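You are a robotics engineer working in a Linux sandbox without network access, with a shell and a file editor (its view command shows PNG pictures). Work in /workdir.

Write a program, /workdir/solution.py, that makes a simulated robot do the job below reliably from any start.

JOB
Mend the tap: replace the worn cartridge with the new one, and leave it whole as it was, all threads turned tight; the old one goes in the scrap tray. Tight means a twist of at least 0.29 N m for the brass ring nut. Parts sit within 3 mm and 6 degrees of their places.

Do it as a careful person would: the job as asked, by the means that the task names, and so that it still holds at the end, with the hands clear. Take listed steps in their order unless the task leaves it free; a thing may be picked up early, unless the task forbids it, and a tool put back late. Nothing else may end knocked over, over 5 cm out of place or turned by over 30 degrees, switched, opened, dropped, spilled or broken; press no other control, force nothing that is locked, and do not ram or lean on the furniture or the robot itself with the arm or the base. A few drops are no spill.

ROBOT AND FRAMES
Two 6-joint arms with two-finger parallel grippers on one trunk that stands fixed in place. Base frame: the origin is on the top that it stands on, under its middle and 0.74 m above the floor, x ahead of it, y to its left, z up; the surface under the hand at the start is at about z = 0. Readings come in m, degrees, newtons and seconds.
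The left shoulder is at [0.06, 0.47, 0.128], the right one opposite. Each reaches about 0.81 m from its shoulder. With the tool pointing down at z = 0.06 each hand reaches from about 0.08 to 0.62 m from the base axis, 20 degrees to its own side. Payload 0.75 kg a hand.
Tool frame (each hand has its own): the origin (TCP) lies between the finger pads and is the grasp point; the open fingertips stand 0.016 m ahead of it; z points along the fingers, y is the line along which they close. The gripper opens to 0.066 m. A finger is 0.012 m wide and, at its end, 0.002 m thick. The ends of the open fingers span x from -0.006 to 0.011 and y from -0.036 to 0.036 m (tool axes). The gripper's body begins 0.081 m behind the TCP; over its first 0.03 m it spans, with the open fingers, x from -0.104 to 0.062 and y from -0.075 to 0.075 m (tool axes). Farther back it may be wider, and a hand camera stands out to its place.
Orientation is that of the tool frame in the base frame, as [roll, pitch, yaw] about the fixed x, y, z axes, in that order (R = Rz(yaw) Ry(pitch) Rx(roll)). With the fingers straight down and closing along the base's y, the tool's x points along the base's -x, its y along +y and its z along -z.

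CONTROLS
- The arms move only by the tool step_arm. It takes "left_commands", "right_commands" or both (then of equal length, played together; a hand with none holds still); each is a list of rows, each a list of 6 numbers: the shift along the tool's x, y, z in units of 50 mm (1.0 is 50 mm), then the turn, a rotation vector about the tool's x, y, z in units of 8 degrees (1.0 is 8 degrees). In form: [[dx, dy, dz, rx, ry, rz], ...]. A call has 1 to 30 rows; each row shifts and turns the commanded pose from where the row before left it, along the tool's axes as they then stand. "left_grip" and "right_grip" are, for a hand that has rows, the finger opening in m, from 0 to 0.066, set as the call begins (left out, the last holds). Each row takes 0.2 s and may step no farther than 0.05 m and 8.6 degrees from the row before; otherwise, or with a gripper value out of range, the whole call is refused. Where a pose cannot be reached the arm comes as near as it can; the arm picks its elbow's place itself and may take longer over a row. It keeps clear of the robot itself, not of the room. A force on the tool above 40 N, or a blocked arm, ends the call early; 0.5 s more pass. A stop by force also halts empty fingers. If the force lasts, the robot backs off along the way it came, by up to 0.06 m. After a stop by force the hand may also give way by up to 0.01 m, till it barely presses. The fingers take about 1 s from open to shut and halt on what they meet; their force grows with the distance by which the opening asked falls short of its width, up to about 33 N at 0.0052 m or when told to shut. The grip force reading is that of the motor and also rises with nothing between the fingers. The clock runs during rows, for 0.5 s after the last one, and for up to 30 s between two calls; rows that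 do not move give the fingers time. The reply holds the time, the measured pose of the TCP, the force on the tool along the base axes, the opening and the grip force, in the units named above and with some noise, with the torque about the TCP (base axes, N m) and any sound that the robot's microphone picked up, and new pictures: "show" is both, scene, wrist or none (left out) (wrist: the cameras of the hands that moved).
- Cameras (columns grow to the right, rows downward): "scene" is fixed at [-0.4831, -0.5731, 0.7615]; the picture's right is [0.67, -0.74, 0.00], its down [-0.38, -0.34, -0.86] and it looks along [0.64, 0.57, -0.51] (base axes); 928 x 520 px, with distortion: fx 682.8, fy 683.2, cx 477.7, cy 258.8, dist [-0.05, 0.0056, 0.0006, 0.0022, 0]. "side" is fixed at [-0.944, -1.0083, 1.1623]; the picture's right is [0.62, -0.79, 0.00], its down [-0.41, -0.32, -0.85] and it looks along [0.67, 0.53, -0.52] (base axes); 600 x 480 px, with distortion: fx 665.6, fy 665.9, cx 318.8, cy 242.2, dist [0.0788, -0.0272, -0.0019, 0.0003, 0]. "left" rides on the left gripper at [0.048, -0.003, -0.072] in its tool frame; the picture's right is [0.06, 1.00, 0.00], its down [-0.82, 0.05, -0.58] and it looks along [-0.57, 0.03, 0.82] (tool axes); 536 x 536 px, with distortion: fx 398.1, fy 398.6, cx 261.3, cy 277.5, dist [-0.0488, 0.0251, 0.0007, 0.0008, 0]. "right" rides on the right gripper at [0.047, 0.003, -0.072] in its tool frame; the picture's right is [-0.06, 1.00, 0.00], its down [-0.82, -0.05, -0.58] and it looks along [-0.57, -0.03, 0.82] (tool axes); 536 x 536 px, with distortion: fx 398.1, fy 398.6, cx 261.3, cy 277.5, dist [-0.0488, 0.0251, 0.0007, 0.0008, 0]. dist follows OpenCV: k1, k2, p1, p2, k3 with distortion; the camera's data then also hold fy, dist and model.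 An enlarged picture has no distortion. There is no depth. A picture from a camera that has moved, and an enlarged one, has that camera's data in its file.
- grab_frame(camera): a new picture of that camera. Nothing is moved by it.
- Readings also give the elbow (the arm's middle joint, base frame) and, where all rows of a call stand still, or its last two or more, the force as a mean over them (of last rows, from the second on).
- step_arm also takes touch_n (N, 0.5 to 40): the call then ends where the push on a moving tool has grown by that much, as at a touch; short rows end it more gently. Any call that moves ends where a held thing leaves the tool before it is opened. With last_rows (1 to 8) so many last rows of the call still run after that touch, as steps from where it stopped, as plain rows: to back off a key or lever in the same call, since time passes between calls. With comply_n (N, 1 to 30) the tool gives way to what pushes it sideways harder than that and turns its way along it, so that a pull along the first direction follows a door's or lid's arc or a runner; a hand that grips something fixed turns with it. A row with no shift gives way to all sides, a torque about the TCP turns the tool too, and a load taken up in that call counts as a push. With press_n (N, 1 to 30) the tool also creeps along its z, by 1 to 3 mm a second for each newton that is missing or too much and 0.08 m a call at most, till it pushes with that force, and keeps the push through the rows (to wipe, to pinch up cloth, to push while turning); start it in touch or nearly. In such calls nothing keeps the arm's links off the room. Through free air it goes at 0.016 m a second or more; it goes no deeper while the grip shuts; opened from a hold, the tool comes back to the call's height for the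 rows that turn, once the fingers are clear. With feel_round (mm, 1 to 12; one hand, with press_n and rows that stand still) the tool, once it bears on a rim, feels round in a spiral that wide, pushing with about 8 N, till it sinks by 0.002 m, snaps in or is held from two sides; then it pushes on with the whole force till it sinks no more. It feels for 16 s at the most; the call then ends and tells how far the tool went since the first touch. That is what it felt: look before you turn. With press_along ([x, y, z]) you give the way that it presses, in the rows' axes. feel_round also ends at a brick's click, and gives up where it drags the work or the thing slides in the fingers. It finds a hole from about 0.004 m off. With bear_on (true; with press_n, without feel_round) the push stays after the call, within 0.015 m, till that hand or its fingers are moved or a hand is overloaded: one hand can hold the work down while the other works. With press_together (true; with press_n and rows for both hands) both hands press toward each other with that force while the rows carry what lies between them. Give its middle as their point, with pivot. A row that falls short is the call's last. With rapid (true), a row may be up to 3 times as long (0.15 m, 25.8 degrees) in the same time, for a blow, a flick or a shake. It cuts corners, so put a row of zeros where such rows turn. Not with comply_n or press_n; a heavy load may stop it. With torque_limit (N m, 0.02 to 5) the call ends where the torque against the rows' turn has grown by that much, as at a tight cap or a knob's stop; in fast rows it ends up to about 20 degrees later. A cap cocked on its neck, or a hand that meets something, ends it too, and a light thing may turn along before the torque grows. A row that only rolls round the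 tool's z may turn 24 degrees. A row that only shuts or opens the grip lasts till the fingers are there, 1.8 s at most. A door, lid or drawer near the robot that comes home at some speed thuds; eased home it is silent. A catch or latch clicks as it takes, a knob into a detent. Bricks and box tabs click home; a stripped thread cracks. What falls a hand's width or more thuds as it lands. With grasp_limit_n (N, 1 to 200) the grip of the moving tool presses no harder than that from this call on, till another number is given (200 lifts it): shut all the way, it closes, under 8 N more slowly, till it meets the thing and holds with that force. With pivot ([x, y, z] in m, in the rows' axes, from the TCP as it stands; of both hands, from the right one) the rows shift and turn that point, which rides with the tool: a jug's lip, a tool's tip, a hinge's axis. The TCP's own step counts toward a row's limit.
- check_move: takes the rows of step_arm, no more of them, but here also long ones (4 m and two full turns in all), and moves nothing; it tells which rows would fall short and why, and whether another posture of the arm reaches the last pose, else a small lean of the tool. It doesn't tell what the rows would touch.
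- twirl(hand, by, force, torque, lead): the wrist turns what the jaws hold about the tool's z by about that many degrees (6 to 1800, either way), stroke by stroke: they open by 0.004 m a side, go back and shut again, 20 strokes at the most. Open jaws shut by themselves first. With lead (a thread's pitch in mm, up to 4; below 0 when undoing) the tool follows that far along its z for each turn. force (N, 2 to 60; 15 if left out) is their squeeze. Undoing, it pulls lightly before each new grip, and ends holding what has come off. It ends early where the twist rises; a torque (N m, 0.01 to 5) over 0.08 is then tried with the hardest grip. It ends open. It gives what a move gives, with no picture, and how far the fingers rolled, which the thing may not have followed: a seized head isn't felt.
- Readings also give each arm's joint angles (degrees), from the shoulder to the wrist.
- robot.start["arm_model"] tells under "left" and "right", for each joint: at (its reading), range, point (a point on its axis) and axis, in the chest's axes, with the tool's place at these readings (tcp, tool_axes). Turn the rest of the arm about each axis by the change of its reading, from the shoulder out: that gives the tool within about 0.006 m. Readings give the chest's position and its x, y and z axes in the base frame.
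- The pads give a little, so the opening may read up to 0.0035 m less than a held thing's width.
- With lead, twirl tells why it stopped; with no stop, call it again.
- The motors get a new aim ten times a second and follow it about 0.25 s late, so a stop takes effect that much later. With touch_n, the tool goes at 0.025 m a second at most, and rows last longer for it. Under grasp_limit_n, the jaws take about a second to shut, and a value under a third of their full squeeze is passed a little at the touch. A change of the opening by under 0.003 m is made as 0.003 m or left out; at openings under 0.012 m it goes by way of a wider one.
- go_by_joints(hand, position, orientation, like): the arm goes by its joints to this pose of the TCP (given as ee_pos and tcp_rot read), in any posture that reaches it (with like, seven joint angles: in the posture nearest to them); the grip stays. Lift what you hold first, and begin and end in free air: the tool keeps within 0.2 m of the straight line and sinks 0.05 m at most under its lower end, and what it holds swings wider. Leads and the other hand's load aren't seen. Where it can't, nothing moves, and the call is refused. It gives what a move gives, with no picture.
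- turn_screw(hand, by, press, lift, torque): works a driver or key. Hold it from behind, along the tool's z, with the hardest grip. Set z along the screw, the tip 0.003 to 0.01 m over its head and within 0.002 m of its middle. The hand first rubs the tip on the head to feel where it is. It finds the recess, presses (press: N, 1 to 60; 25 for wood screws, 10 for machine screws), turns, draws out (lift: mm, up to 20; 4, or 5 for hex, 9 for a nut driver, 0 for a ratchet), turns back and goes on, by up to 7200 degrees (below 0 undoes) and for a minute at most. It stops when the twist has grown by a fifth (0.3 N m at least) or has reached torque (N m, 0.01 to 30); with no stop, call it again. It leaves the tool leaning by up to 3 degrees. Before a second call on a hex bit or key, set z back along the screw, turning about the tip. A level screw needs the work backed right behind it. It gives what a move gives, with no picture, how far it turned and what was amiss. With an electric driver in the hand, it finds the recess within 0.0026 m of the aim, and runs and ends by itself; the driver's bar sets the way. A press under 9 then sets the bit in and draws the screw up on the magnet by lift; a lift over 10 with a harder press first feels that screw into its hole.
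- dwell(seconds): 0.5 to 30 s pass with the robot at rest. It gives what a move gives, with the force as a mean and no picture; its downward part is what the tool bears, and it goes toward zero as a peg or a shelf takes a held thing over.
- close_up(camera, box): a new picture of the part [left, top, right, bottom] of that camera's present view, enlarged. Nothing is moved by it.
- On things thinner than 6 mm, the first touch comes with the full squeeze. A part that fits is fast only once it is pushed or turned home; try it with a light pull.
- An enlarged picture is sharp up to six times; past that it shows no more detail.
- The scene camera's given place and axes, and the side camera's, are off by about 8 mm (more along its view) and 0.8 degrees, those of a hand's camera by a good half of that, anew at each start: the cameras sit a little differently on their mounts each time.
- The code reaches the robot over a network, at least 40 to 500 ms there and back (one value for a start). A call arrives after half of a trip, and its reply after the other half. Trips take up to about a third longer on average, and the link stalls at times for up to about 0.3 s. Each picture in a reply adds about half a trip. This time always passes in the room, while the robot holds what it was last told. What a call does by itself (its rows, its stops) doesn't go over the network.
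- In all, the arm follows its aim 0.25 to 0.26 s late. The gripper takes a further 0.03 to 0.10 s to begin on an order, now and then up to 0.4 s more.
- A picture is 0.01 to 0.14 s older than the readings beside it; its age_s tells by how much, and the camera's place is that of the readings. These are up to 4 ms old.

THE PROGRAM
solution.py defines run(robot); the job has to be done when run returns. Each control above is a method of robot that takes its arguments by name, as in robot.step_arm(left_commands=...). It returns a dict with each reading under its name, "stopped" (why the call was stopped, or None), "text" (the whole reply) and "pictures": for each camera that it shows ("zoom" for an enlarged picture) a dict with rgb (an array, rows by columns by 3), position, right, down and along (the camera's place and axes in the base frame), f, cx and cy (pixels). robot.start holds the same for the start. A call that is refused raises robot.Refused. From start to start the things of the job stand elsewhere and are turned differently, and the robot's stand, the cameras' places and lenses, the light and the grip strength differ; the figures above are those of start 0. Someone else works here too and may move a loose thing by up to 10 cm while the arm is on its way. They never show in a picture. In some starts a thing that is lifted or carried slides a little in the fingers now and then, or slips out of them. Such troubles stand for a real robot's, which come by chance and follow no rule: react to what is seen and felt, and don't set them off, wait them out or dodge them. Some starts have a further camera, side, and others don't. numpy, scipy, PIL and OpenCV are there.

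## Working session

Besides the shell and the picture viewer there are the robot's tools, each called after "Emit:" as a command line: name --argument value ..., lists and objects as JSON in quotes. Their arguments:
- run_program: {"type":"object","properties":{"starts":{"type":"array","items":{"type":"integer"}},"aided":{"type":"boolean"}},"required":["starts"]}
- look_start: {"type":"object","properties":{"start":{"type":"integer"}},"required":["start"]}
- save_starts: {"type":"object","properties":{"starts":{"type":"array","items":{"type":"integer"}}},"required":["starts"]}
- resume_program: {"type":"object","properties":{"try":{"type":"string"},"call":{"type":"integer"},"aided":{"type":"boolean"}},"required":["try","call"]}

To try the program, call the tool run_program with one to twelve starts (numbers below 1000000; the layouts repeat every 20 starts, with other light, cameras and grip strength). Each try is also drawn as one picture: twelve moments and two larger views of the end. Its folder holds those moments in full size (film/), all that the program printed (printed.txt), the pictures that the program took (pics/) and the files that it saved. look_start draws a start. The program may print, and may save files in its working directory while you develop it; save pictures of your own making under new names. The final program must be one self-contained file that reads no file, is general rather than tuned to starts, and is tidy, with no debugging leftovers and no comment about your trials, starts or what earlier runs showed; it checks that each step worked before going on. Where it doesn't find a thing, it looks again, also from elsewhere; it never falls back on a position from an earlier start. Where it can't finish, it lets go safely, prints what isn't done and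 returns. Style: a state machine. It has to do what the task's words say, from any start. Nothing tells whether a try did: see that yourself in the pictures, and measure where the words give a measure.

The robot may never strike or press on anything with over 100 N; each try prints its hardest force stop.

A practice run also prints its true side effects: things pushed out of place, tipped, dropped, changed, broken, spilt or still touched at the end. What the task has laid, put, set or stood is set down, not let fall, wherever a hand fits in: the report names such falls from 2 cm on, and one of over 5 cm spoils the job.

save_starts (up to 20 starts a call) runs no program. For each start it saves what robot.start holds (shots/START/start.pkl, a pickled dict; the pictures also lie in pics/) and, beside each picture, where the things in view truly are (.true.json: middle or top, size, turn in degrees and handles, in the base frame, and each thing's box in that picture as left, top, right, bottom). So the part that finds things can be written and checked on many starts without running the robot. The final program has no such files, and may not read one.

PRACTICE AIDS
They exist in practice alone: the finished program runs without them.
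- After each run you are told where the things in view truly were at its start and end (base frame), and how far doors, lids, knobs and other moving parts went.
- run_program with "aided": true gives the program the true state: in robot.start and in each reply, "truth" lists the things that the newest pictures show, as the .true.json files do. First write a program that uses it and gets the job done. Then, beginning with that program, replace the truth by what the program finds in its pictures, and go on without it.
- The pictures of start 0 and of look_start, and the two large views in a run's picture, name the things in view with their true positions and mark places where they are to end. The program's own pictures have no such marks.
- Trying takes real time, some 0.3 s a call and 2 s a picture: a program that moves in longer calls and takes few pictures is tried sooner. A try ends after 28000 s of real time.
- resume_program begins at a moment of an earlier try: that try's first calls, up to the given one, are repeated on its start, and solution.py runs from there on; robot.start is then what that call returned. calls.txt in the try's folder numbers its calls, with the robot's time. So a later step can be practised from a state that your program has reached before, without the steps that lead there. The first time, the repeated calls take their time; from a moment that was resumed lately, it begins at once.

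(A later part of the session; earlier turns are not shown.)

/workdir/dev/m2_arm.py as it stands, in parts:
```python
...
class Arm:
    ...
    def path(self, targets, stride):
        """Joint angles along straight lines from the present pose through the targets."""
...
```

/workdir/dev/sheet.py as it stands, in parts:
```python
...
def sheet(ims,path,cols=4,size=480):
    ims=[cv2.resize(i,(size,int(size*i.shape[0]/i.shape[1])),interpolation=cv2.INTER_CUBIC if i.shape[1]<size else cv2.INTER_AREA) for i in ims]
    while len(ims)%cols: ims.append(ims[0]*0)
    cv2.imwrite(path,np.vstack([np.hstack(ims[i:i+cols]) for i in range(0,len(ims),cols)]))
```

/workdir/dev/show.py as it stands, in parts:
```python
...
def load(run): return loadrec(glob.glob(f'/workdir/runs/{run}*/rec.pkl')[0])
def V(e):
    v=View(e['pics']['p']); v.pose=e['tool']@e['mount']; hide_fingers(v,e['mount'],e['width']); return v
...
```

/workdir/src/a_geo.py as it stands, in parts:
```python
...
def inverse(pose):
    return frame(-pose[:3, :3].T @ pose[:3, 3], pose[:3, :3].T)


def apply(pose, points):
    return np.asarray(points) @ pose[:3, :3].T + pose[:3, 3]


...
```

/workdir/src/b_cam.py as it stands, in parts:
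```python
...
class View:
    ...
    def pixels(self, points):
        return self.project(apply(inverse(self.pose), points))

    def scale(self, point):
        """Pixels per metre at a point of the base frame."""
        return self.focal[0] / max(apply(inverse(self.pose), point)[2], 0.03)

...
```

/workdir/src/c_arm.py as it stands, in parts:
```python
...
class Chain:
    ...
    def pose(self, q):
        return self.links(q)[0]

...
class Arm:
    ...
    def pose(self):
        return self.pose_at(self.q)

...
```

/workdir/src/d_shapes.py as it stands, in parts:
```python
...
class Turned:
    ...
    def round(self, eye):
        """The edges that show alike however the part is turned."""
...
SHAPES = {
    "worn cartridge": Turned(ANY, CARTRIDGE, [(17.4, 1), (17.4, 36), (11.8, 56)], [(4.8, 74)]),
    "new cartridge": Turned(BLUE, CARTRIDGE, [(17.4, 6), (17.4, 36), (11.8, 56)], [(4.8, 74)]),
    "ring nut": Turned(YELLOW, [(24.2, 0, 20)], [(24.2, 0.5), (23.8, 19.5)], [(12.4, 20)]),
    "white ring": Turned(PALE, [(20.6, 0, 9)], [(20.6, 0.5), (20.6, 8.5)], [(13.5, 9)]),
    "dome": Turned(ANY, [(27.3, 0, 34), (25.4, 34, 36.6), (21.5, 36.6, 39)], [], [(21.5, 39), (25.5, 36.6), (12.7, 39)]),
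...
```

```bash
cd /workdir; sed -n 331,650p src/g_job.py; cat src/z_dev.py; cat dev/x_drop.py; cat dev/ed.py dev/sum.sh dev/show.py; ls dev; ls runs | tail -40
```

```text
            over = carry_over(inverse(part.taken))
            spread = over @ spread_of((0.002, 0.0004, 0.002), np.array([0.3, 1 + swing / DEG / 9, 2]) * DEG) @ over.T
            fits.append(Fit(view, part.shape.outline, start if swing else tool @ inverse(part.taken), spread, start))
        slid = bool(fits[1].share > fits[0].share + 0.04)
        if fits[slid].share < part.share or abs(arm.width - part.width) > 0.003:
            raise Trouble(f"the {part.name} does not sit right in the fingers")
        part.grip = inverse(fits[slid].pose) @ tool
        part.taken = part.grip if slid else part.taken
        arm.load = part.load

    def held_pose(self):
        return self.arm.pose @ inverse(self.part.grip)

    def let_go(self, pose):
        """Open the fingers round the part, which stays at that pose, and rise clear of it."""
        arm, part = self.arm, self.part
        arm.grip(part.opening)
        arm.load = NO_POINTS
        self.put(part, pose)
        arm.move(raised(arm.pose, part.hover), stride=0.008)

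    # ------------------------------------------------------------ states: taking the tap apart

    def plan(self):
        if self.old in self.stack:
            self.part = self.stack[-1]
            return "unscrew" if self.part is self.nut else "take_off"
        if not self.scrapped:
            self.part = self.old
        elif len(self.stack) < len(self.build):
            self.part = self.build[len(self.stack)]
        else:
            return "inspect"
        return "pick_up"

    def stance(self, tools, opening, load=NO_POINTS):
        """The best of these tool poses at the tap."""
        tool = self.room.best(self.use(self.worker), tools, opening, load, skip=self.on_tap())
        if tool is None:
            raise Trouble(f"the hand cannot get at the {self.part.name} on the tap")
        return tool

    def take_off(self):
        part = self.part
        tool = self.stance(part.tools(part.pose, part.grips()[0]), part.opening)
        self.room.travel(self.arm, at_height(tool, max(self.stack_top() + TIP + 0.014, tool[2, 3] + part.hover)), part.opening)
        self.come_round(tool)
        self.clasp()
        if self.arm.push(raised(tool, part.bite + 0.006), 25) > 0.002:
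            raise Trouble(f"the {part.name} does not come off")
        return self.lift_off(tool)

    def lift_off(self, tool):
        part = self.part
        self.arm.ease(tool)
        self.arm.move(at_height(tool, self.stack_top() + part.grasp + 0.014), stride=0.005)
        self.gauge()
        self.stack.remove(part)
        return "lay_down"

    def stroke(self):
        """The widest range of headings in which the hand can turn the nut."""
        bearing, clear = self.worker.chain.bearing(self.tap[:3, 3]), []
        headings = bearing + span(110 * DEG, 10 * DEG)
        tools = [self.seat(self.nut) @ hand_down(UP * self.nut.grasp, heading - yaw_of(self.tap)) for heading in headings]
        best = []
        for heading, gap in zip(headings, self.room.clearances(self.worker, tools, OPEN, skip=self.on_tap())):
            clear = clear + [heading] if gap > 0.008 else []
            best = max(best, clear, key=len)
        if len(best) < 7:
            raise Trouble("there is no room to turn the ring nut")
        return best[0], best[-1]

    def take_nut(self, heading):
        """Take hold of the nut on the tap; returns the tool's pose."""
        arm, nut = self.use(self.worker), self.nut
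        tool = hand_down(nut.pose[:3, 3] + UP * nut.grasp, heading)
        if norm(arm.pose[:3, 3] - tool[:3, 3]) < 0.008:
            arm.grip(OPEN)
            arm.move(tool)
            arm.settle(tool, 0.0008)
            arm.relax()
        else:
            self.room.travel(arm, at_height(tool, self.stack_top() + TIP + 0.014), OPEN)
            self.come_round(tool)
        self.clasp()
        return tool

    def turn_nut(self, angle, pace, **options):
        """Turn the held nut; returns how far it went and whether a torque limit ended that."""
        arm, nut = self.arm, self.nut
        before = arm.q[5]
        stopped = arm.spin(angle, pace, **options)
        turned = arm.chain.sense * (arm.q[5] - before)
        height = nut.pose[2, 3] + NUT_PITCH * turned / (2 * np.pi)
        nut.pose = at_height(self.tap, np.clip(height, nut.seat, nut.seat + nut.bite))
        return abs(turned), stopped

    def unscrew(self):
        """Undo the nut stroke by stroke, trying it with a light pull after each."""
        low, high = self.stroke()
        for _ in range(int(2200 * DEG / (high - low))):
            self.take_nut(low)
            self.turn_nut(15 * DEG, 3 * DEG)
            self.turn_nut(high - low - 15 * DEG, 8 * DEG)
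            tool = hand_down(self.nut.pose[:3, 3] + UP * self.nut.grasp, high)
            if self.arm.push(raised(tool, 0.008), 8) < 0.002:
                return self.lift_off(tool)
            self.arm.relax()
        raise Trouble("the ring nut does not come off")

    # ------------------------------------------------------------ states: parts on the table

    def can_hold(self, arm, point, grip, need=0.008):
        """The best tool pose for the part in hand at a point, by that arm and grip, or None."""
        part = self.part
        return self.room.best(arm, round_about(point, grip), part.opening, skip=(part.name, "tray"), need=need)

    def relay(self, far):
        """Arm, grip and place by which the part can go between a far point and a place where the worker stands it up."""
        part, straight = self.part, self.part.grips()[0]
        for grip in part.grips((0, 12, -12, 24, -24, 36)):
            for arm in self.arms:
                if self.can_hold(arm, far, grip) is None:
                    continue

                def strain(point):
                    return max(each.chain.stretch(upright(point, each.chain.bearing(point)) @ raised(how, 0.05))
                               for each, how in ((arm, grip), (self.worker, straight))) + 0.1 * norm(point - far)

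                for point in self.room.places(part.shape.radius, strain, skip=(part.name,))[:60]:
                    if all(self.can_hold(each, point, how, 0.015) is not None
                           for each, how in ((arm, grip), (self.worker, straight))):
                        return arm, grip, point
        raise Trouble(f"there is no way to bring the {part.name} across")

    def way_to_take(self):
        """Arm and tool pose that take the part from the table; notes where it then goes."""
        part, point = self.part, self.part.pose[:3, 3]
        if part is self.old:
            self.goal = "tray"
            for grip in part.grips((0, 12, -12, 24, -24, 36)):
                for arm in self.arms:
                    tool = self.can_hold(arm, point, grip)
                    if tool is not None and self.can_hold(arm, self.tray[:3, 3], grip) is not None:
                        return arm, tool
        self.goal = "tap"
        tool = self.room.best(self.worker, part.tools(part.pose, part.grips()[0]), part.opening, skip=(part.name,))
        if tool is not None:
            self.goal = "table" if part is self.old else "tap"
            return self.worker, tool
        arm, grip, self.goal = self.relay(point)
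        return arm, self.can_hold(arm, point, grip)

    def pick_up(self):
        part = self.part
        arm, tool = self.way_to_take()
        self.room.travel(self.use(arm), raised(tool, part.hover + 0.02), part.opening)
        for doubt, height in ((0.02, part.hover), (0.004, 0.0)):
            fit = find_part(arm.look(), part.shape, part.pose, doubt, rise=0.001 if arm is self.worker else 0.0025)
            if fit.share < part.share:
                self.seek(part)
                return "pick_up"
            pose = upright(fit.pose[:3, 3], yaw_of(fit.pose if part is self.lever else part.pose))
            tool = pose @ inverse(part.pose) @ tool
            self.put(part, pose)
            if height:
                arm.settle(raised(tool, height), 0.0015)
        self.come_round(tool)
        self.clasp()
        arm.move(raised(tool, 0.03), stride=0.01)
        self.gauge()
        return "put_on" if isinstance(self.goal, str) and self.goal == "tap" else "lay_down"

    def place_for(self):
        """The tool pose that stands the held part where it is to go, and whether that is in the tray."""
        arm, part, goal = self.arm, self.part, self.goal
        self.goal = None
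        if part is self.old:
            if self.can_hold(arm, self.tray[:3, 3], part.grip) is not None:
                self.seek_tray()
                tool = self.can_hold(arm, self.tray[:3, 3] + UP * TRAY_FLOOR, part.grip)
                if tool is not None:
                    return tool, True
            goal = self.relay(self.tray[:3, 3])[2]

        def cost(point):
            return norm(point - self.tap[:3, 3]) + 0.8 * max(norm((point - arm.chain.shoulder)[:2]), 0.26)

        places = self.room.places(part.shape.radius + 0.004, cost)[:300]
        for point in [goal, *places] if isinstance(goal, np.ndarray) else places:
            tool = self.room.best(arm, round_about(point, part.grip), part.opening, part.load, need=0.012 if point is goal else 0.025)
            if tool is not None:
                return tool, False
        raise Trouble(f"there is no place for the {part.name}")

    def lay_down(self):
        arm, part = self.arm, self.part
        tool, in_tray = self.place_for()
        pose = tool @ inverse(part.grip)
        self.room.travel(arm, raised(tool, 0.045 if in_tray else 0.025))
        self.gauge()
        tool = pose @ part.grip
        arm.settle(raised(tool, 0.014), 0.002)
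        left = arm.push(raised(tool, -0.02), 3, stride=0.0025)
        if not 0.001 < left < 0.031:
            raise Trouble(f"the {part.name} does not meet the table where it should")
        arm.relax()
        held = self.held_pose()
        self.let_go(upright(held[:3, 3], yaw_of(held)))
        if find_part(arm.look(), part.shape, part.pose, 0.004).share < part.share:
            raise Trouble(f"the {part.name} does not stand where it was set")
        self.scrapped |= in_tray
        return "plan"

    # ------------------------------------------------------------ states: building the tap up

    def put_on(self):
        """Lower the held part onto the tap until it rests on its seat, its thread or its catch."""
        arm, part, seat = self.arm, self.part, self.seat(self.part)
        tool = self.stance([seat @ part.grip] if part is self.lever else round_about(seat[:3, 3], part.grip),
                           part.opening, part.load)
        seat = tool @ inverse(part.grip)
        self.room.travel(arm, at_height(seat, self.stack_top() + 0.014) @ part.grip)
        for x, y in ((0, 0), (1, 0), (-1, 0), (0, 1), (0, -1)):
            self.gauge()
            tool = seat @ frame([0.0015 * x, 0.0015 * y, 0]) @ part.grip
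            arm.settle(raised(tool, self.stack_top() + 0.007 - part.seat), 0.0005, part.grasp)
            arm.push(raised(tool, -0.005), 7)
            if self.held_pose()[2, 3] < part.seat + part.bite + 0.0028:
                break
            arm.ease(tool)
            arm.move(raised(tool, self.stack_top() + 0.012 - part.seat), stride=0.005)
        else:
            raise Trouble(f"the {part.name} does not go on")
        if part.prod:
            arm.push(raised(tool, -0.005), 18, "snap", 0.002)
        snapped = "snap" in arm.heard
        arm.ease(tool)
        self.stack.append(part)
        if part is self.nut:
            arm.load = NO_POINTS
            self.put(part, raised(self.seat(part), part.bite))
            return "screw_on"
        self.let_go(self.seat(part))
        return "press_home" if part.prod and not snapped else "plan"

    def press_home(self):
        """Press on the part's top with the fingertips until it snaps in or sits at its height."""
        part = self.part
        prod = hand_down(UP * (part.seat + part.ledge + TIP), 0) @ frame([-0.0034, 0, 0])
        tool = self.stance(round_about(self.tap[:3, 3], prod), part.prod)
        arm, clear = self.arm, raised(tool, part.bite + part.shape.height - part.ledge + 0.012)
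        self.room.travel(arm, clear, part.prod)
        arm.settle(raised(tool, part.bite + 0.008))
        arm.push(raised(tool, -0.005), 27, "snap", 0.002)
        snapped, proud = "snap" in arm.heard, arm.pose[2, 3] - tool[2, 3]
        arm.ease(tool)
        arm.move(clear, stride=0.008)
        if not snapped and proud > 0.0012:
            raise Trouble(f"the {part.name} does not go home")
        return "plan"

    def screw_on(self):
        """Run the nut down its thread until the twist rises."""
        low, high = self.stroke()
        turned = 0.0
        while turned < 1700 * DEG:
            tool = self.take_nut(high)
            self.arm.move(raised(tool, -0.002), force=2.0)
            angle, stopped = self.turn_nut(low - high, 4 * DEG, torque_limit=0.15)
            turned += angle
            if stopped:
                return "tighten"
        raise Trouble("the ring nut does not take its thread")

    def tighten(self):
        arm = self.arm
        low, high = self.stroke()
        self.nut.pose = self.seat(self.nut)
        tool = self.take_nut(min(high, (low + high) / 2 + 40 * DEG))
        arm.grip(OPEN)
        arm.spin(-6 * DEG, 2 * DEG, hold=2)
        friction = abs(arm.twist)
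        self.clasp()
        twist = 0.0
        for _ in range(40):
            arm.spin(-1.5 * DEG, 2 * DEG, hold=2)
            twist = max(twist, abs(arm.twist) - friction)
            if twist > NUT_TWIST:
                break
        arm.relax()
        self.let_go(self.seat(self.nut))
        if twist < LEAST_NUT_TWIST:
            raise Trouble("the ring nut does not get tight")
        return "plan"

    # ------------------------------------------------------------ states: the end

    def recover(self):
        self.robot.dwell(seconds=5)
        return "give_up"

    def inspect(self):
        for arm in self.arms:
            self.park(arm)
        print("The tap is mended and the worn cartridge is in the scrap tray.")
        return None

    def give_up(self):
        print("Not done.")
        return None


def run(robot):
    Mender(robot).run()

# DEV
import pickle, traceback, time as _time
np.set_printoptions(precision=1, suppress=True, linewidth=220)
LOG=open('log.txt','w',buffering=1)
def log(*a): print(*a,file=LOG)
DEV=dict(t=0,truth={},pic=0,M=None,recs=[],n=0)
def _wrap(cls,name,after=None,before=None):
    f=getattr(cls,name)
    def g(self,*a,**k):
        if before: before(self,*a,**k)
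        r=f(self,*a,**k)
        if after: after(self,r,*a,**k)
        return r
    setattr(cls,name,g)
def rel(P):
    M=DEV['M']; P=inverse(M.tap)@P if M.survey else P
    return '%s tilt%s hd%.0f'%(P[:3,3]*1e3,P[:2,2]/DEG,heading_of(P)/DEG if P[2,2]<0 else yaw_of(P)/DEG)
def held(s):
    p=DEV['M'].part
    return 'held '+rel(s.pose@inverse(p.grip)) if p is not None and p.grip is not None else ''
def _read(s,r,reply):
    DEV['t']=reply['time']; s.last=reply
    if reply.get('truth'): DEV['truth']={t['name']:t for t in reply['truth'] if 'centre' in t}
    x=[l for l in reply['text'].split('\n') if not l.startswith(('left','right','chest','time','stops so'))]
    if reply['stopped'] or x: log('    ! t%.0f'%reply['time'],reply['stopped'],x)
_wrap(Arm,'read',_read)
TN={'worn cartridge':'worn cartridge','new cartridge':'new cartridge','ring nut':'brass ring nut','white ring':'white','dome':'chrome dome','lever':'tap lever','button':'red index button'}
def tru(part):
    if part is None: return ''
    return [(t['centre'],t['foot_top_z'][0],t['yaw'],t['tilt']) for n,t in DEV['truth'].items() if TN[part.name] in n]
def _look(s,v):
    DEV['pic']+=1; DEV['view']=v; v.n=DEV['pic']
    p=DEV['frame']['pictures'][s.hand]; M=DEV['M']
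    if DEV['frame'].get('truth'): DEV['truth']={t['name']:t for t in DEV['frame']['truth'] if 'centre' in t}
    DEV['recs'].append(dict(n=v.n,t=DEV['t'],state=DEV.get('state'),part=M.part and M.part.name,hand=s.hand,pics={'p':dict({k:x for k,x in p.items() if k!='rgb'},png=cv2.imencode('.png',p['rgb'][:,:,::-1])[1])},tool=s.pose,mount=s.mount,width=s.width,tap=M.survey and M.tap,truth=DEV['frame'].get('truth'),grip=M.part and M.part.grip,pose=M.part and M.part.pose,q=s.q))
_wrap(Arm,'look',_look)
def _fit(s,r,view,outline,expected,*a,**k):
    if not hasattr(view,'n'): return
    DEV['recs'][view.n-1].setdefault('fits',[]).append((s.pose,s.share))
    log('    fit#%d %.2f d%s at'%(view.n,s.share,step_of(inverse(expected)@s.pose)*[1e3,1e3,1e3,57,57,57]),rel(s.pose),tru(DEV['M'].part))
_wrap(Fit,'__init__',_fit)
def _move(s,r,*a,**k):
    if k.get('force') is not None: log('      step',rel(s.pose),'load %.1f F %.1f w%.1f'%(k['force'],s.force,s.width*1e3))
_wrap(Arm,'move',_move)
_wrap(Arm,'push',lambda s,r,t,*a,**k:log('    push to %.1f'%(t[2,3]*1e3),a,'left %.1f'%(r*1e3),rel(s.pose),'F %.1f'%s.force,held(s)))
_wrap(Arm,'settle',lambda s,r,t,*a,**k:log('    settle',rel(s.pose),'miss',(s.pose-t)[:3,3]*1e3))
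_wrap(Arm,'grip',lambda s,r,o:log('    grip %.0f -> %.1f'%(o*1e3,s.width*1e3),s.last[s.hand+'_gripper_force']))
_wrap(Arm,'spin',lambda s,r,a,*x,**k:log('    spin %.1f'%(a/DEG),r,'T %.2f'%s.twist,rel(s.pose)))
_wrap(Room,'travel',lambda s,r,arm,t,*a,**k:log('    travel',arm.hand,rel(arm.pose),'t%.0f'%DEV['t']))
def _fn(name,fmt):
    f=globals()[name]
    def g(*a,**k):
        r=f(*a,**k); log('    '+name,fmt(r)); return r
    globals()[name]=g
_fn('find_leaflet',lambda r:(r[0][:2,3]*1e3,round(yaw_of(r[0])/DEG-90),round(r[1],2)))
_fn('find_tray',lambda r:(round(r[0],2),r[1][:2,3]*1e3,round(yaw_of(r[1])/DEG)))
_fn('tap_under',lambda r:(round(r[0],2),r[1][:2,3]*1e3,round(yaw_of(r[1])/DEG)))
_fn('find_mount',lambda r:None if r is None else r[:3,3]*1e3)
_wrap(Arm,'forget_aim',before=lambda s:log('    FORGET',(s.aim-s.neutral(s.q))/DEG,s.q/DEG))
_wrap(Mender,'sight_tap',lambda s,r,*a:log('  sight',s.arm.hand,a,'%.1f'%(r*1e3),s.tap[:2,3]*1e3,'%.1f'%(yaw_of(s.tap)/DEG)))
def _state(name):
    def before(s,*a):
        DEV['state']=name
        if name!='plan': log('== %s %s t%.0f cpu%.0f'%(name,s.part.name if s.part else '',DEV['t'],_time.process_time()))
    _wrap(Mender,name,before=before)
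for _n in 'look_round find_tap calibrate take_stock plan take_off unscrew pick_up lay_down put_on press_home screw_on tighten recover inspect give_up'.split(): _state(_n)
_wrap(Mender,'after',before=lambda s,st,tr:log('TROUBLE',st,tr,'t%.0f'%DEV['t']))
_wrap(Mender,'take_stock',lambda s,r:log('  lever yaw %.1f'%(s.lever.yaw/DEG),'errors',[a.errors/DEG for a in s.arms]))
class _Robot:
    def __init__(s,r): s.r=r
    def __getattr__(s,n): return getattr(s.r,n)
    def grab_frame(s,**k): DEV['frame']=s.r.grab_frame(**k); return DEV['frame']
def run(robot):
    robot=_Robot(robot)
    M=DEV['M']=Mender.__new__(Mender); M.survey=None
    try:
        M.__init__(robot); M.run()
    except Exception:
        log(traceback.format_exc()); print('CRASH',traceback.format_exc()[-150:])
    pickle.dump(DEV['recs'],open('rec.pkl','wb'))
    pickle.dump(dict(cells=M.room.cells,free=M.room.free,solids=M.room.solids),open('room.pkl','wb'))

# EXPERIMENT: let each part fall over the tap and picture it where it ends
import random
def _truth(M,part):
    T=[]
    for c in ('scene','side'):
        if c in M.robot.start['pictures'] and not T:
            T=[t for t in M.robot.grab_frame(camera=c).get('truth',[]) if TN[part.name] in t['name'] and 'centre' in t]
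    return T and T[0]
def _drop(M):
    arm,part=M.arm,M.part; rnd=random.Random(int(M.tap[0,3]*1e7)+len(M.stack))
    a=rnd.uniform(0,6.28); d=rnd.choice([0.012,0.02,0.03])
    arm.move(frame(toward(a)*d)@arm.pose@nudge(np.r_[0,0,0,0,rnd.uniform(-.2,.2),0]),stride=0.01)
    arm.grip(OPEN); arm.load=NO_POINTS; M.robot.dwell(seconds=5)
    arm.move(raised(arm.pose,0.03)); arm.look(); M.park(arm)
    t=_truth(M,part); near=M.tap[:3,3]*[1,1,0]
    if not t:
        for p in [near+[-.1,.1,0],near+[-.1,-.1,0],near+[.1,.1,0],near+[.1,-.1,0]]:
            M.watcher(p)
            if M.look_at(p,0.28,0.06):
                t=[x for x in DEV['frame'].get('truth',[]) if TN[part.name] in x['name'] and 'centre' in x]; t=t and t[0]
                if t: break
    log('DROP',part.name,'%.0f'%(d*1e3),t and ((np.array(t['centre'])-near)*1e3,t['tilt'],t['foot_top_z']))
    if t:
        p=np.array(t['centre']); part.pose=upright(p*[1,1,0]); part.grip=None
        M.room.solids[part.name]=[post(part.pose,0.05,max(t['foot_top_z'][1],0.03))]
        DEV['state']='dropped'
        if M.in_reach(p) and p[2]>-0.02:
            M.watcher(p)
            for r,dist in ((0,0.2),(75,0.15),(-75,0.15),(150,0.15)): M.look_at(p,dist,0.05,(r,r*0.7))
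        if norm((p-near)[:2])<0.03 and p[2]>0.08: return None
    M.scrapped|=part is M.old
    return None if part is M.new else 'plan'
Mender.lay_down=lambda M,f=Mender.lay_down: f(M) if M.part is M.new else _drop(M)
def _putdrop(M):
    M.room.travel(M.arm,hand_down(M.tap[:3,3]+UP*0.185,M.arm.chain.bearing(M.tap[:3,3]))); return _drop(M)
Mender.put_on=_putdrop
import os
def edit(path,*pairs):
    path=os.path.join('/workdir/src',path); s=open(path).read()
    for a,b in zip(pairs[::2],pairs[1::2]):
        if s.count(a)!=1: print('!!',s.count(a),'x',repr(a[:70])); continue
        s=s.replace(a,b)
    open(path,'w').write(s)
def swap(path,start,end,new):
    path=os.path.join('/workdir/src',path); s=open(path).read(); a=s.index(start); b=s.index(end,a+1) if end else len(s)
    open(path,'w').write(s[:a]+new+s[b:])
#!/bin/bash
# sum.sh first-run-number : one line of troubles per run
for d in /workdir/runs/*; do n=$(basename $d); [ "${n%%_*}" -ge "$1" ] || continue
echo "$n: $(grep -c '^== ' $d/log.txt) states, last: $(grep '^== ' $d/log.txt | tail -1)"; grep -E "^TROUBLE|Error|thud|crack|left the tool|slipp" $d/log.txt | cut -c1-${2:-170} | sed 's/^/      /'; done
# show.py RUN n1 n2 ... [-z] : hand pictures of a run with the fits drawn
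import sys,glob,pickle
sys.path.insert(0,'/workdir/dev')
from tl import loadrec
from sheet import sheet
for f in ('a_geo','b_cam','c_arm','d_shapes'): exec(open(f'/workdir/src/{f}.py').read())
def load(run): return loadrec(glob.glob(f'/workdir/runs/{run}*/rec.pkl')[0])
def V(e):
    v=View(e['pics']['p']); v.pose=e['tool']@e['mount']; hide_fingers(v,e['mount'],e['width']); return v
def draw(e,outline=None,pose=None,k=2):
    v=V(e); im=cv2.resize(v.rgb[:,:,::-1].astype(np.uint8),None,fx=k,fy=k,interpolation=cv2.INTER_CUBIC)
    for P,s in ([(pose,0)] if pose is not None else e.get('fits',[])[-1:]):
        o=outline or (SHAPES[e['part']].outline if e['part'] else tap_outline if e['state']!='take_stock' else SHAPES['new cartridge'].outline)
        E=o(apply(inverse(P),v.pose[:3,3]))
        for p in v.pixels(apply(P,E.points)): cv2.circle(im,tuple(np.round((p+0.5)*k-0.5).astype(int)),2,(0,255,0),-1)
    cv2.putText(im,'%d %s %s %s'%(e['n'],e['state'],e['part'],['%.2f'%s for _,s in e.get('fits',[])]),(5,30),0,1,(0,255,255),2)
    return im
if __name__=='__main__':
    ims=[]; a=sys.argv[1:]; size=480; cols=4
    if a[0].startswith('-'): cols=int(a.pop(0)[1:]); size=min(1072,1920//cols)
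    for x in a:
        if '_' in x or len(x)==3 and x[0]=='0' or x.endswith(':'): R=load(x.rstrip(':'))
        else: ims.append(draw(R[int(x)-1]))
    sheet(ims,'/tmp/a.png',cols=min(cols,len(ims)),size=size)
a3.py
chk.py
e1.py
e10.py
e11.py
e12.py
e2.py
e3.py
e4.py
e5.py
e6.py
e7.py
e8.py
e9.py
ed.py
f1.py
f2.py
f3.py
fitparts.py
g1.py
g2.py
hand.py
k0.py
m1_geo.py
m2_arm.py
m3_cam.py
m4_fit.py
m5_cal.py
m6_shapes.py
m6_tap.py
mem.py
mk.sh
mont.py
scan.py
scan2.py
sheet.py
show.py
st8.py
sum.sh
t1.py
t10.py
t2.py
t3.py
tg.py
tl.py
v0.py
x_drop.py
xl2.py
xlib.py
005_start9
006_start0
007_start0
008_start0
009_start0
010_start0
011_start0
012_start0
013_start0
014_start0
015_start0
016_start0
017_start0
018_start0
019_start0
020_start2
020_start6
020_start7
021_start1
021_start2
021_start3
021_start4
021_start5
021_start6
021_start8
023_start10
023_start11
023_start12
023_start13
023_start14
023_start5
023_start8
023_start9
024_start20
024_start21
024_start22
024_start28
024_start30
024_start31
024_start34
```

```bash
cd /workdir; grep -h "^DROP" runs/024_*/log.txt /dev/null; cat dev/tl.py dev/sheet.py; cat > dev/dr.py <<'E'
import sys,glob
sys.path.insert(0,'/workdir/dev')
from show import *
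ims=[]
for run in sys.argv[1:]:
    R=load(run)
    last=None
    for e in R:
        if e['state']=='dropped':
            print(run,e['n'],e['part'],end='; ')
    print()
E
python3 dev/dr.py 024_start20 024_start21 024_start22 024_start28 024_start30 024_start31 024_start34
```

```text
DROP button 20 (array([ 18.4, 197.7,  10. ]), 53, [-0.004, 0.024])
DROP lever 20 (array([ -82.6, -189.3,   13. ]), 176, [-0.008, 0.034])
DROP dome 12 (array([ -1.6,  -0.3, 140. ]), 23, [0.109, 0.17])
DROP button 12 (array([-10.6,   6.8, 174. ]), 0, [0.166, 0.182])
DROP button 20 (array([-31.5,  73.8,  11. ]), 90, [-0.004, 0.027])
DROP lever 30 (array([-179.5,   30.8,   17. ]), 0, [0.0, 0.034])
DROP dome 12 (array([ -7.5,  -5.2, 136. ]), 31, [0.1, 0.173])
DROP button 12 (array([ -7. , -35.3,  28. ]), 0, [0.02, 0.036])
DROP lever 20 (array([ 121. , -182.3,   42. ]), 141, [-0.01, 0.095])
DROP dome 20 (array([ -1. , -10.3, 137. ]), 32, [0.1, 0.174])
DROP button 30 (array([262.6, -67.7,   8. ]), 180, [0.0, 0.016])
DROP lever 12 (array([  98.6, -261.7,   13. ]), 176, [-0.008, 0.034])
DROP dome 30 []
DROP white ring 20 []
DROP ring nut 12 []
DROP worn cartridge 20 []
DROP new cartridge 20 []
DROP button 20 (array([317.5, -61.6,   8. ]), 180, [0.0, 0.016])
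DROP lever 30 (array([-35.5, 118.4,  19. ]), 90, [-0.014, 0.051])
DROP dome 30 (array([-314.5,  -49.6,   28. ]), 90, [-0.011, 0.066])
DROP white ring 30 (array([-145.5,   -2.6,    5. ]), 180, [0.0, 0.009])
DROP ring nut 12 (array([ 10.5,  12.4, 141. ]), 49, [0.109, 0.172])
DROP button 20 (array([171.1,  65.2,  10. ]), 53, [-0.004, 0.024])
DROP lever 20 (array([  51.1, -192.8,   13. ]), 176, [-0.008, 0.034])
DROP dome 20 (array([ 281.1, -391.8,   28. ]), 90, [-0.011, 0.066])
DROP white ring 20 []
DROP ring nut 12 []
import numpy as np, cv2, pickle, json, glob
from scipy.spatial.transform import Rotation as Rot
np.set_printoptions(precision=4, suppress=True, linewidth=170)
def loadpic(base):
    p=json.load(open(base+'.json')); p['rgb']=cv2.imread(base+'.png')[:,:,::-1].copy(); return p
def loadrec(path):
    d=pickle.load(open(path,'rb'))
    for e in d:
        for p in e['pics'].values():
            if 'png' in p: p['rgb']=cv2.imdecode(p.pop('png'),1)[:,:,::-1].copy()
    return d
def ray(p,uv):
    K=np.array([[p['f'],0,p['cx']],[0,p.get('fy',p['f']),p['cy']],[0,0,1]])
    n=cv2.undistortPoints(np.array(uv,float).reshape(-1,1,2),K,np.array(p.get('dist',[0]*5),float)).reshape(-1,2)
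    return n[:,:1]*np.array(p['right'])+n[:,1:]*np.array(p['down'])+np.array(p['along'])
def onz(p,uv,z):
    r=ray(p,uv); o=np.array(p['position']); return o+r*((z-o[2])/r[:,2:])
import sys; sys.path.insert(0,'/workdir/dev')
from tl import *
def recs(runs):
    out=[]
    for r in runs:
        for e in loadrec(glob.glob(f'/workdir/runs/{r}_start*/rec.pkl')[0]): e['run']=r; out.append(e)
    return out
def sheet(ims,path,cols=4,size=480):
    ims=[cv2.resize(i,(size,int(size*i.shape[0]/i.shape[1])),interpolation=cv2.INTER_CUBIC if i.shape[1]<size else cv2.INTER_AREA) for i in ims]
    while len(ims)%cols: ims.append(ims[0]*0)
    cv2.imwrite(path,np.vstack([np.hstack(ims[i:i+cols]) for i in range(0,len(ims),cols)]))
024_start20 33 button; 024_start20 34 button; 024_start20 35 button; 024_start20 36 button; 024_start20 39 lever; 024_start20 40 lever; 024_start20 41 lever; 024_start20 42 lever; 024_start20 45 dome; 024_start20 46 dome; 024_start20 47 dome; 024_start20 48 dome; 
024_start21 34 button; 024_start21 35 button; 024_start21 36 button; 024_start21 37 button; 
024_start22 34 button; 024_start22 35 button; 024_start22 36 button; 024_start22 37 button; 024_start22 40 lever; 024_start22 41 lever; 024_start22 42 lever; 024_start22 43 lever; 024_start22 46 dome; 024_start22 47 dome; 024_start22 48 dome; 024_start22 49 dome; 
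024_start28 34 button; 024_start28 35 button; 024_start28 36 button; 024_start28 37 button; 024_start28 40 lever; 024_start28 41 lever; 024_start28 42 lever; 024_start28 43 lever; 024_start28 46 dome; 024_start28 47 dome; 024_start28 48 dome; 024_start28 49 dome; 
024_start30 34 lever; 024_start30 35 lever; 024_start30 36 lever; 024_start30 37 lever; 
024_start31 33 button; 024_start31 34 button; 024_start31 35 button; 024_start31 36 button; 024_start31 39 lever; 024_start31 40 lever; 024_start31 41 lever; 024_start31 42 lever; 024_start31 45 dome; 024_start31 46 dome; 024_start31 47 dome; 024_start31 48 dome; 024_start31 51 white ring; 024_start31 52 white ring; 024_start31 53 white ring; 024_start31 54 white ring; 024_start31 57 ring nut; 024_start31 58 ring nut; 024_start31 59 ring nut; 024_start31 60 ring nut; 
024_start34 33 button; 024_start34 34 button; 024_start34 35 button; 024_start34 38 lever; 024_start34 39 lever; 024_start34 40 lever; 024_start34 41 lever; 024_start34 44 dome; 024_start34 45 dome; 024_start34 46 dome; 024_start34 47 dome; 
```

View /workdir/start0/pics/000_scene.png

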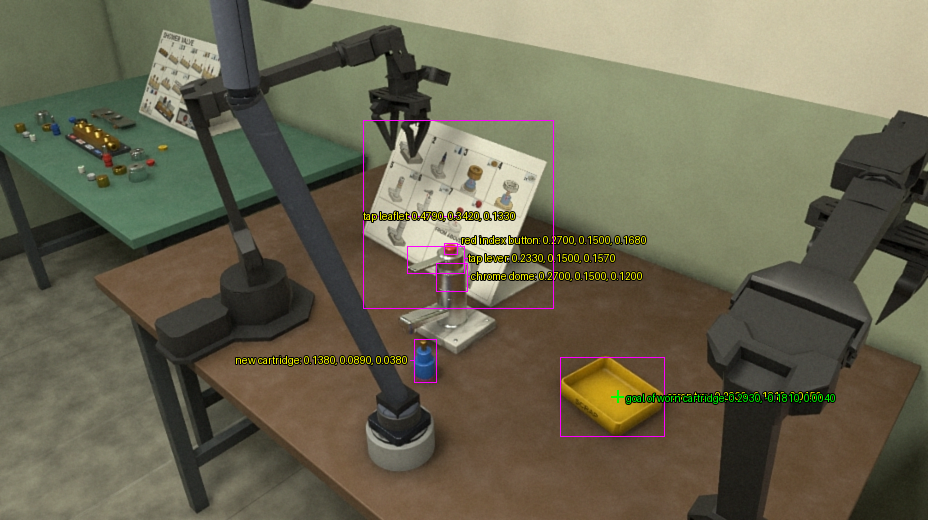

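```bash
cd /workdir; python3 dev/show.py -5 024_start20: 33 34 39 40 41 024_start22: 34 35 40 41 46 024_start31: 33 39 40 45 46 51 52 57 58 024_start28: 40
```

```text
(no output)
```

View /tmp/a.png

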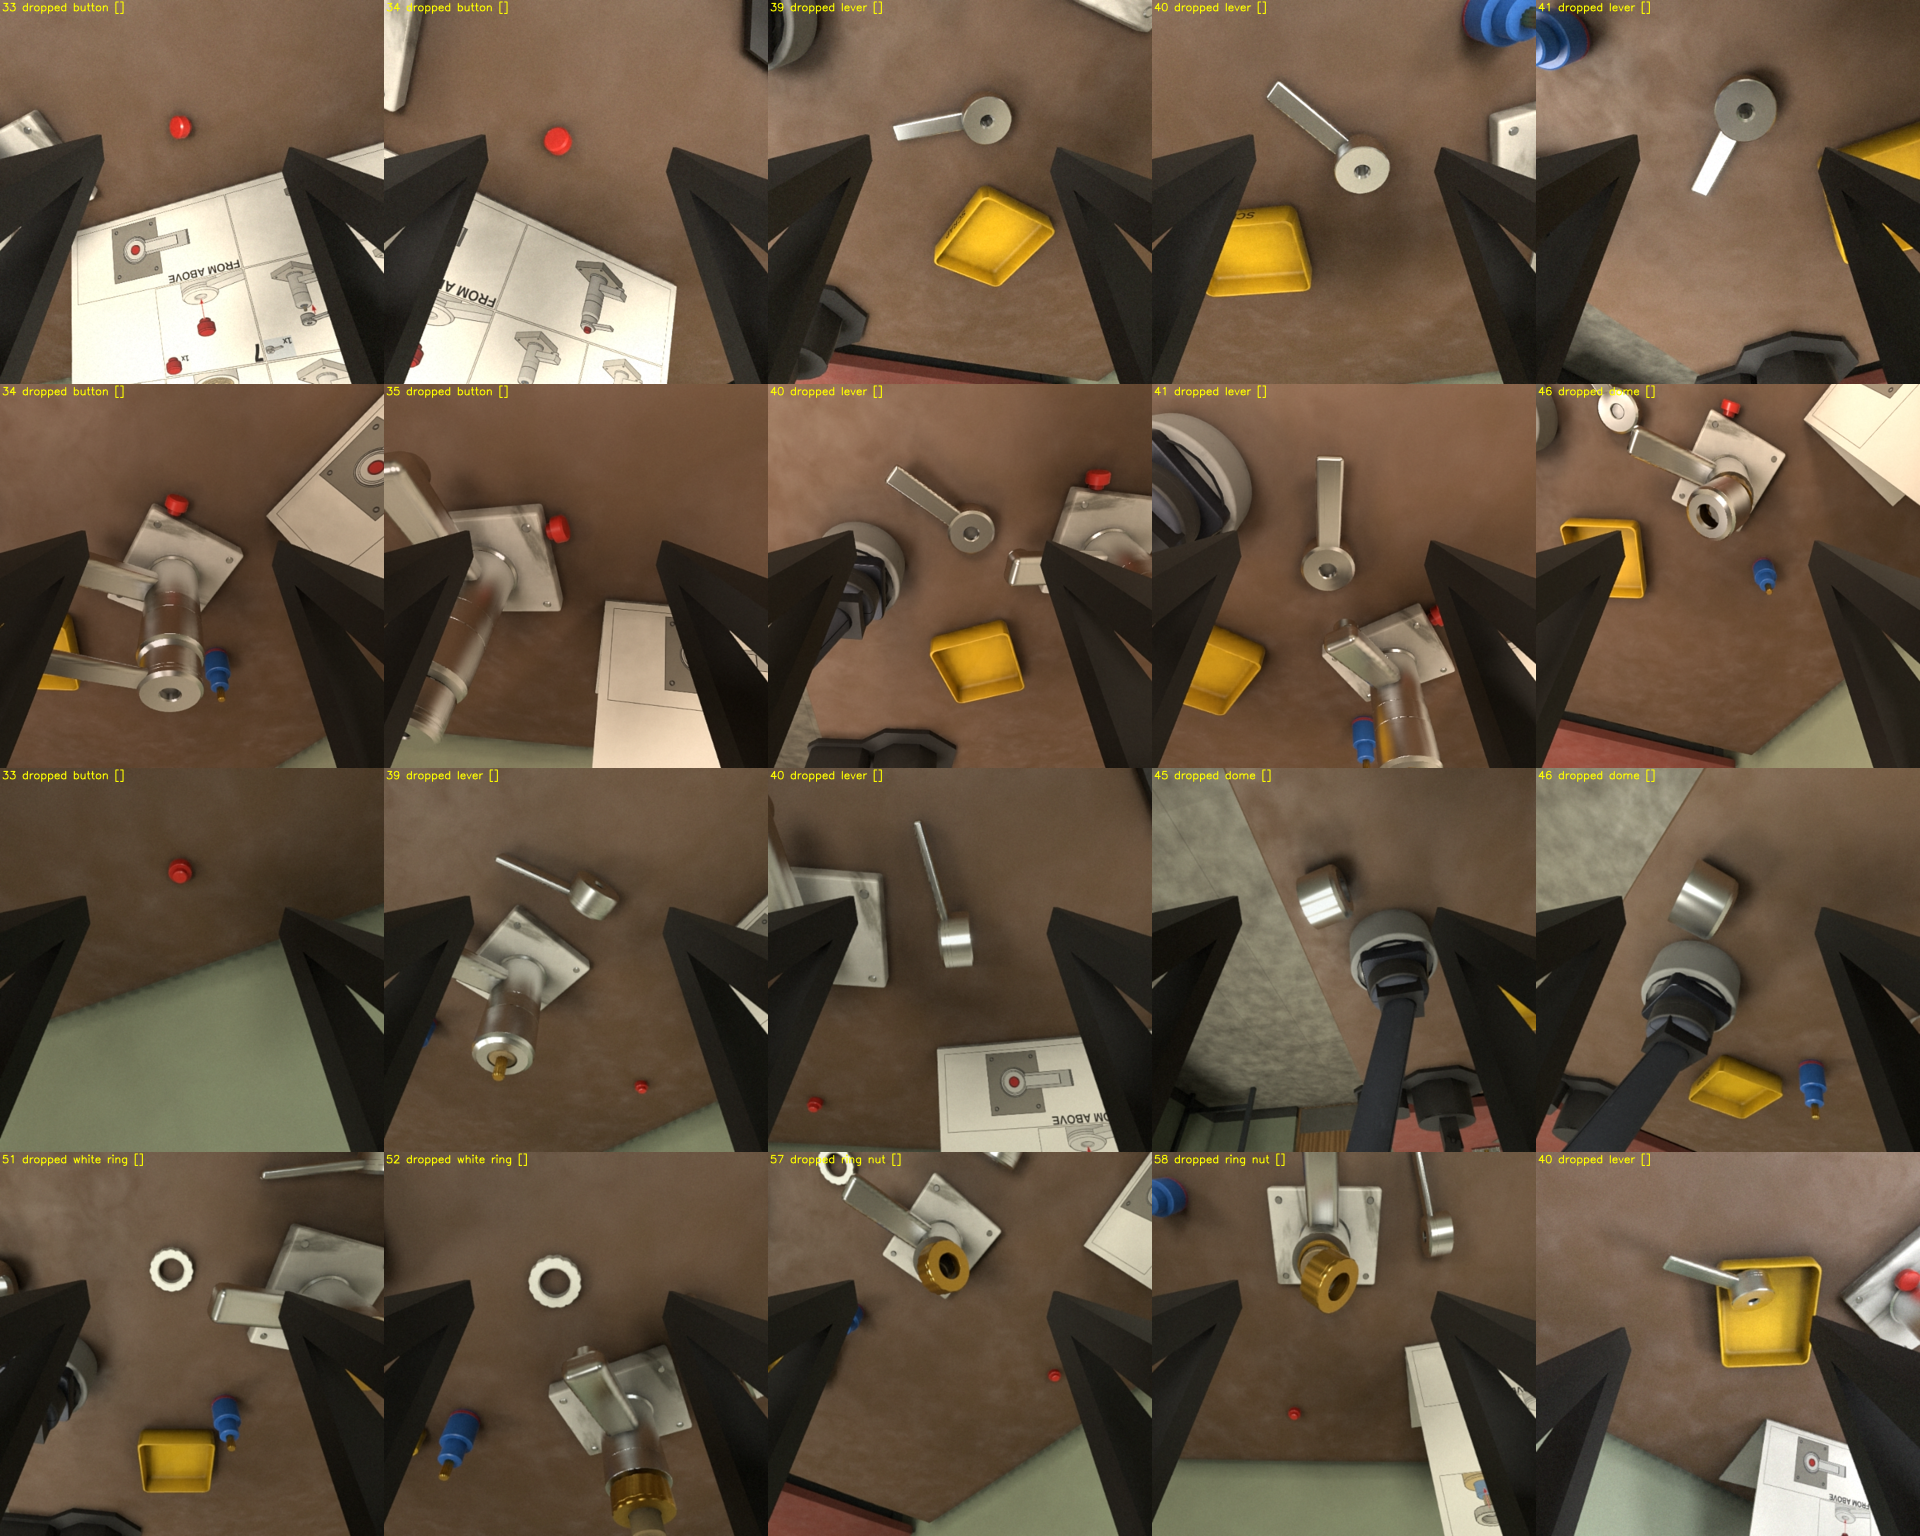

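```bash
cd /workdir; cat > dev/crop.py <<'E'
# crop.py RUN: n n ... : enlarged crops round the true place of the part
import sys
sys.path.insert(0,'/workdir/dev')
from show import *
TN={'worn cartridge':'worn cartridge','new cartridge':'new cartridge','ring nut':'brass ring nut','white ring':'white','dome':'chrome dome','lever':'tap lever','button':'red index button'}
def true(e):
    return next((t for t in e['truth'] or [] if TN[e['part']] in t['name'] and 'centre' in t),None)
def crop(e,P=None,half=0.07,size=480,point=None,outline=None):
    v=V(e); c=np.array(true(e)['centre']) if point is None else point
    u=v.pixels(c); r=half*v.scale(c); k=size/2/r
    A=np.array([[k,0,size/2-k*u[0]],[0,k,size/2-k*u[1]]])
    im=cv2.warpAffine(v.rgb[:,:,::-1].astype(np.uint8),A,(size,size),flags=cv2.INTER_CUBIC)
    if P is not None:
        E=(outline or SHAPES[e['part']].outline)(apply(inverse(P),v.pose[:3,3]))
        for p in v.pixels(apply(P,E.points)): cv2.circle(im,tuple(np.round(A@np.r_[p,1]).astype(int)),1,(0,255,0),-1)
    cv2.putText(im,'%d %s'%(e['n'],e['part']),(5,20),0,0.6,(0,255,255),1)
    return im
if __name__=='__main__':
    ims=[]
    for x in sys.argv[1:]:
        if x.endswith(':'): R=load(x[:-1])
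        else: e=R[int(x)-1]; ims.append(crop(e,half=0.07 if e['part']=='lever' else 0.045 if e['part']!='button' else 0.025))
    sheet(ims,'/tmp/a.png',cols=4,size=480)
E
python3 dev/crop.py 024_start20: 40 41 42 024_start22: 41 42 024_start31: 39 40 41 42 46 47 024_start30: 35; python3 - <<'E'
import sys
sys.path.insert(0,'/workdir/dev')
from crop import *
for r,n in (('024_start20',40),('024_start22',41),('024_start31',40)):
    print(true(load(r)[n-1]))
E
```

```text
{'name': 'tap lever', 'centre': [0.19, -0.048, 0.013], 'size': [0.048, 0.121, 0.034], 'yaw': 121.0, 'tilt': 176, 'foot_top_z': [-0.008, 0.034]}
{'name': 'tap lever', 'centre': [0.088, 0.079, 0.017], 'size': [0.048, 0.121, 0.034], 'yaw': -123.0, 'tilt': 0, 'foot_top_z': [0.0, 0.034]}
{'name': 'tap lever', 'centre': [0.226, 0.266, 0.019], 'size': [0.048, 0.121, 0.034], 'yaw': 12.0, 'tilt': 90, 'foot_top_z': [-0.014, 0.051]}
```

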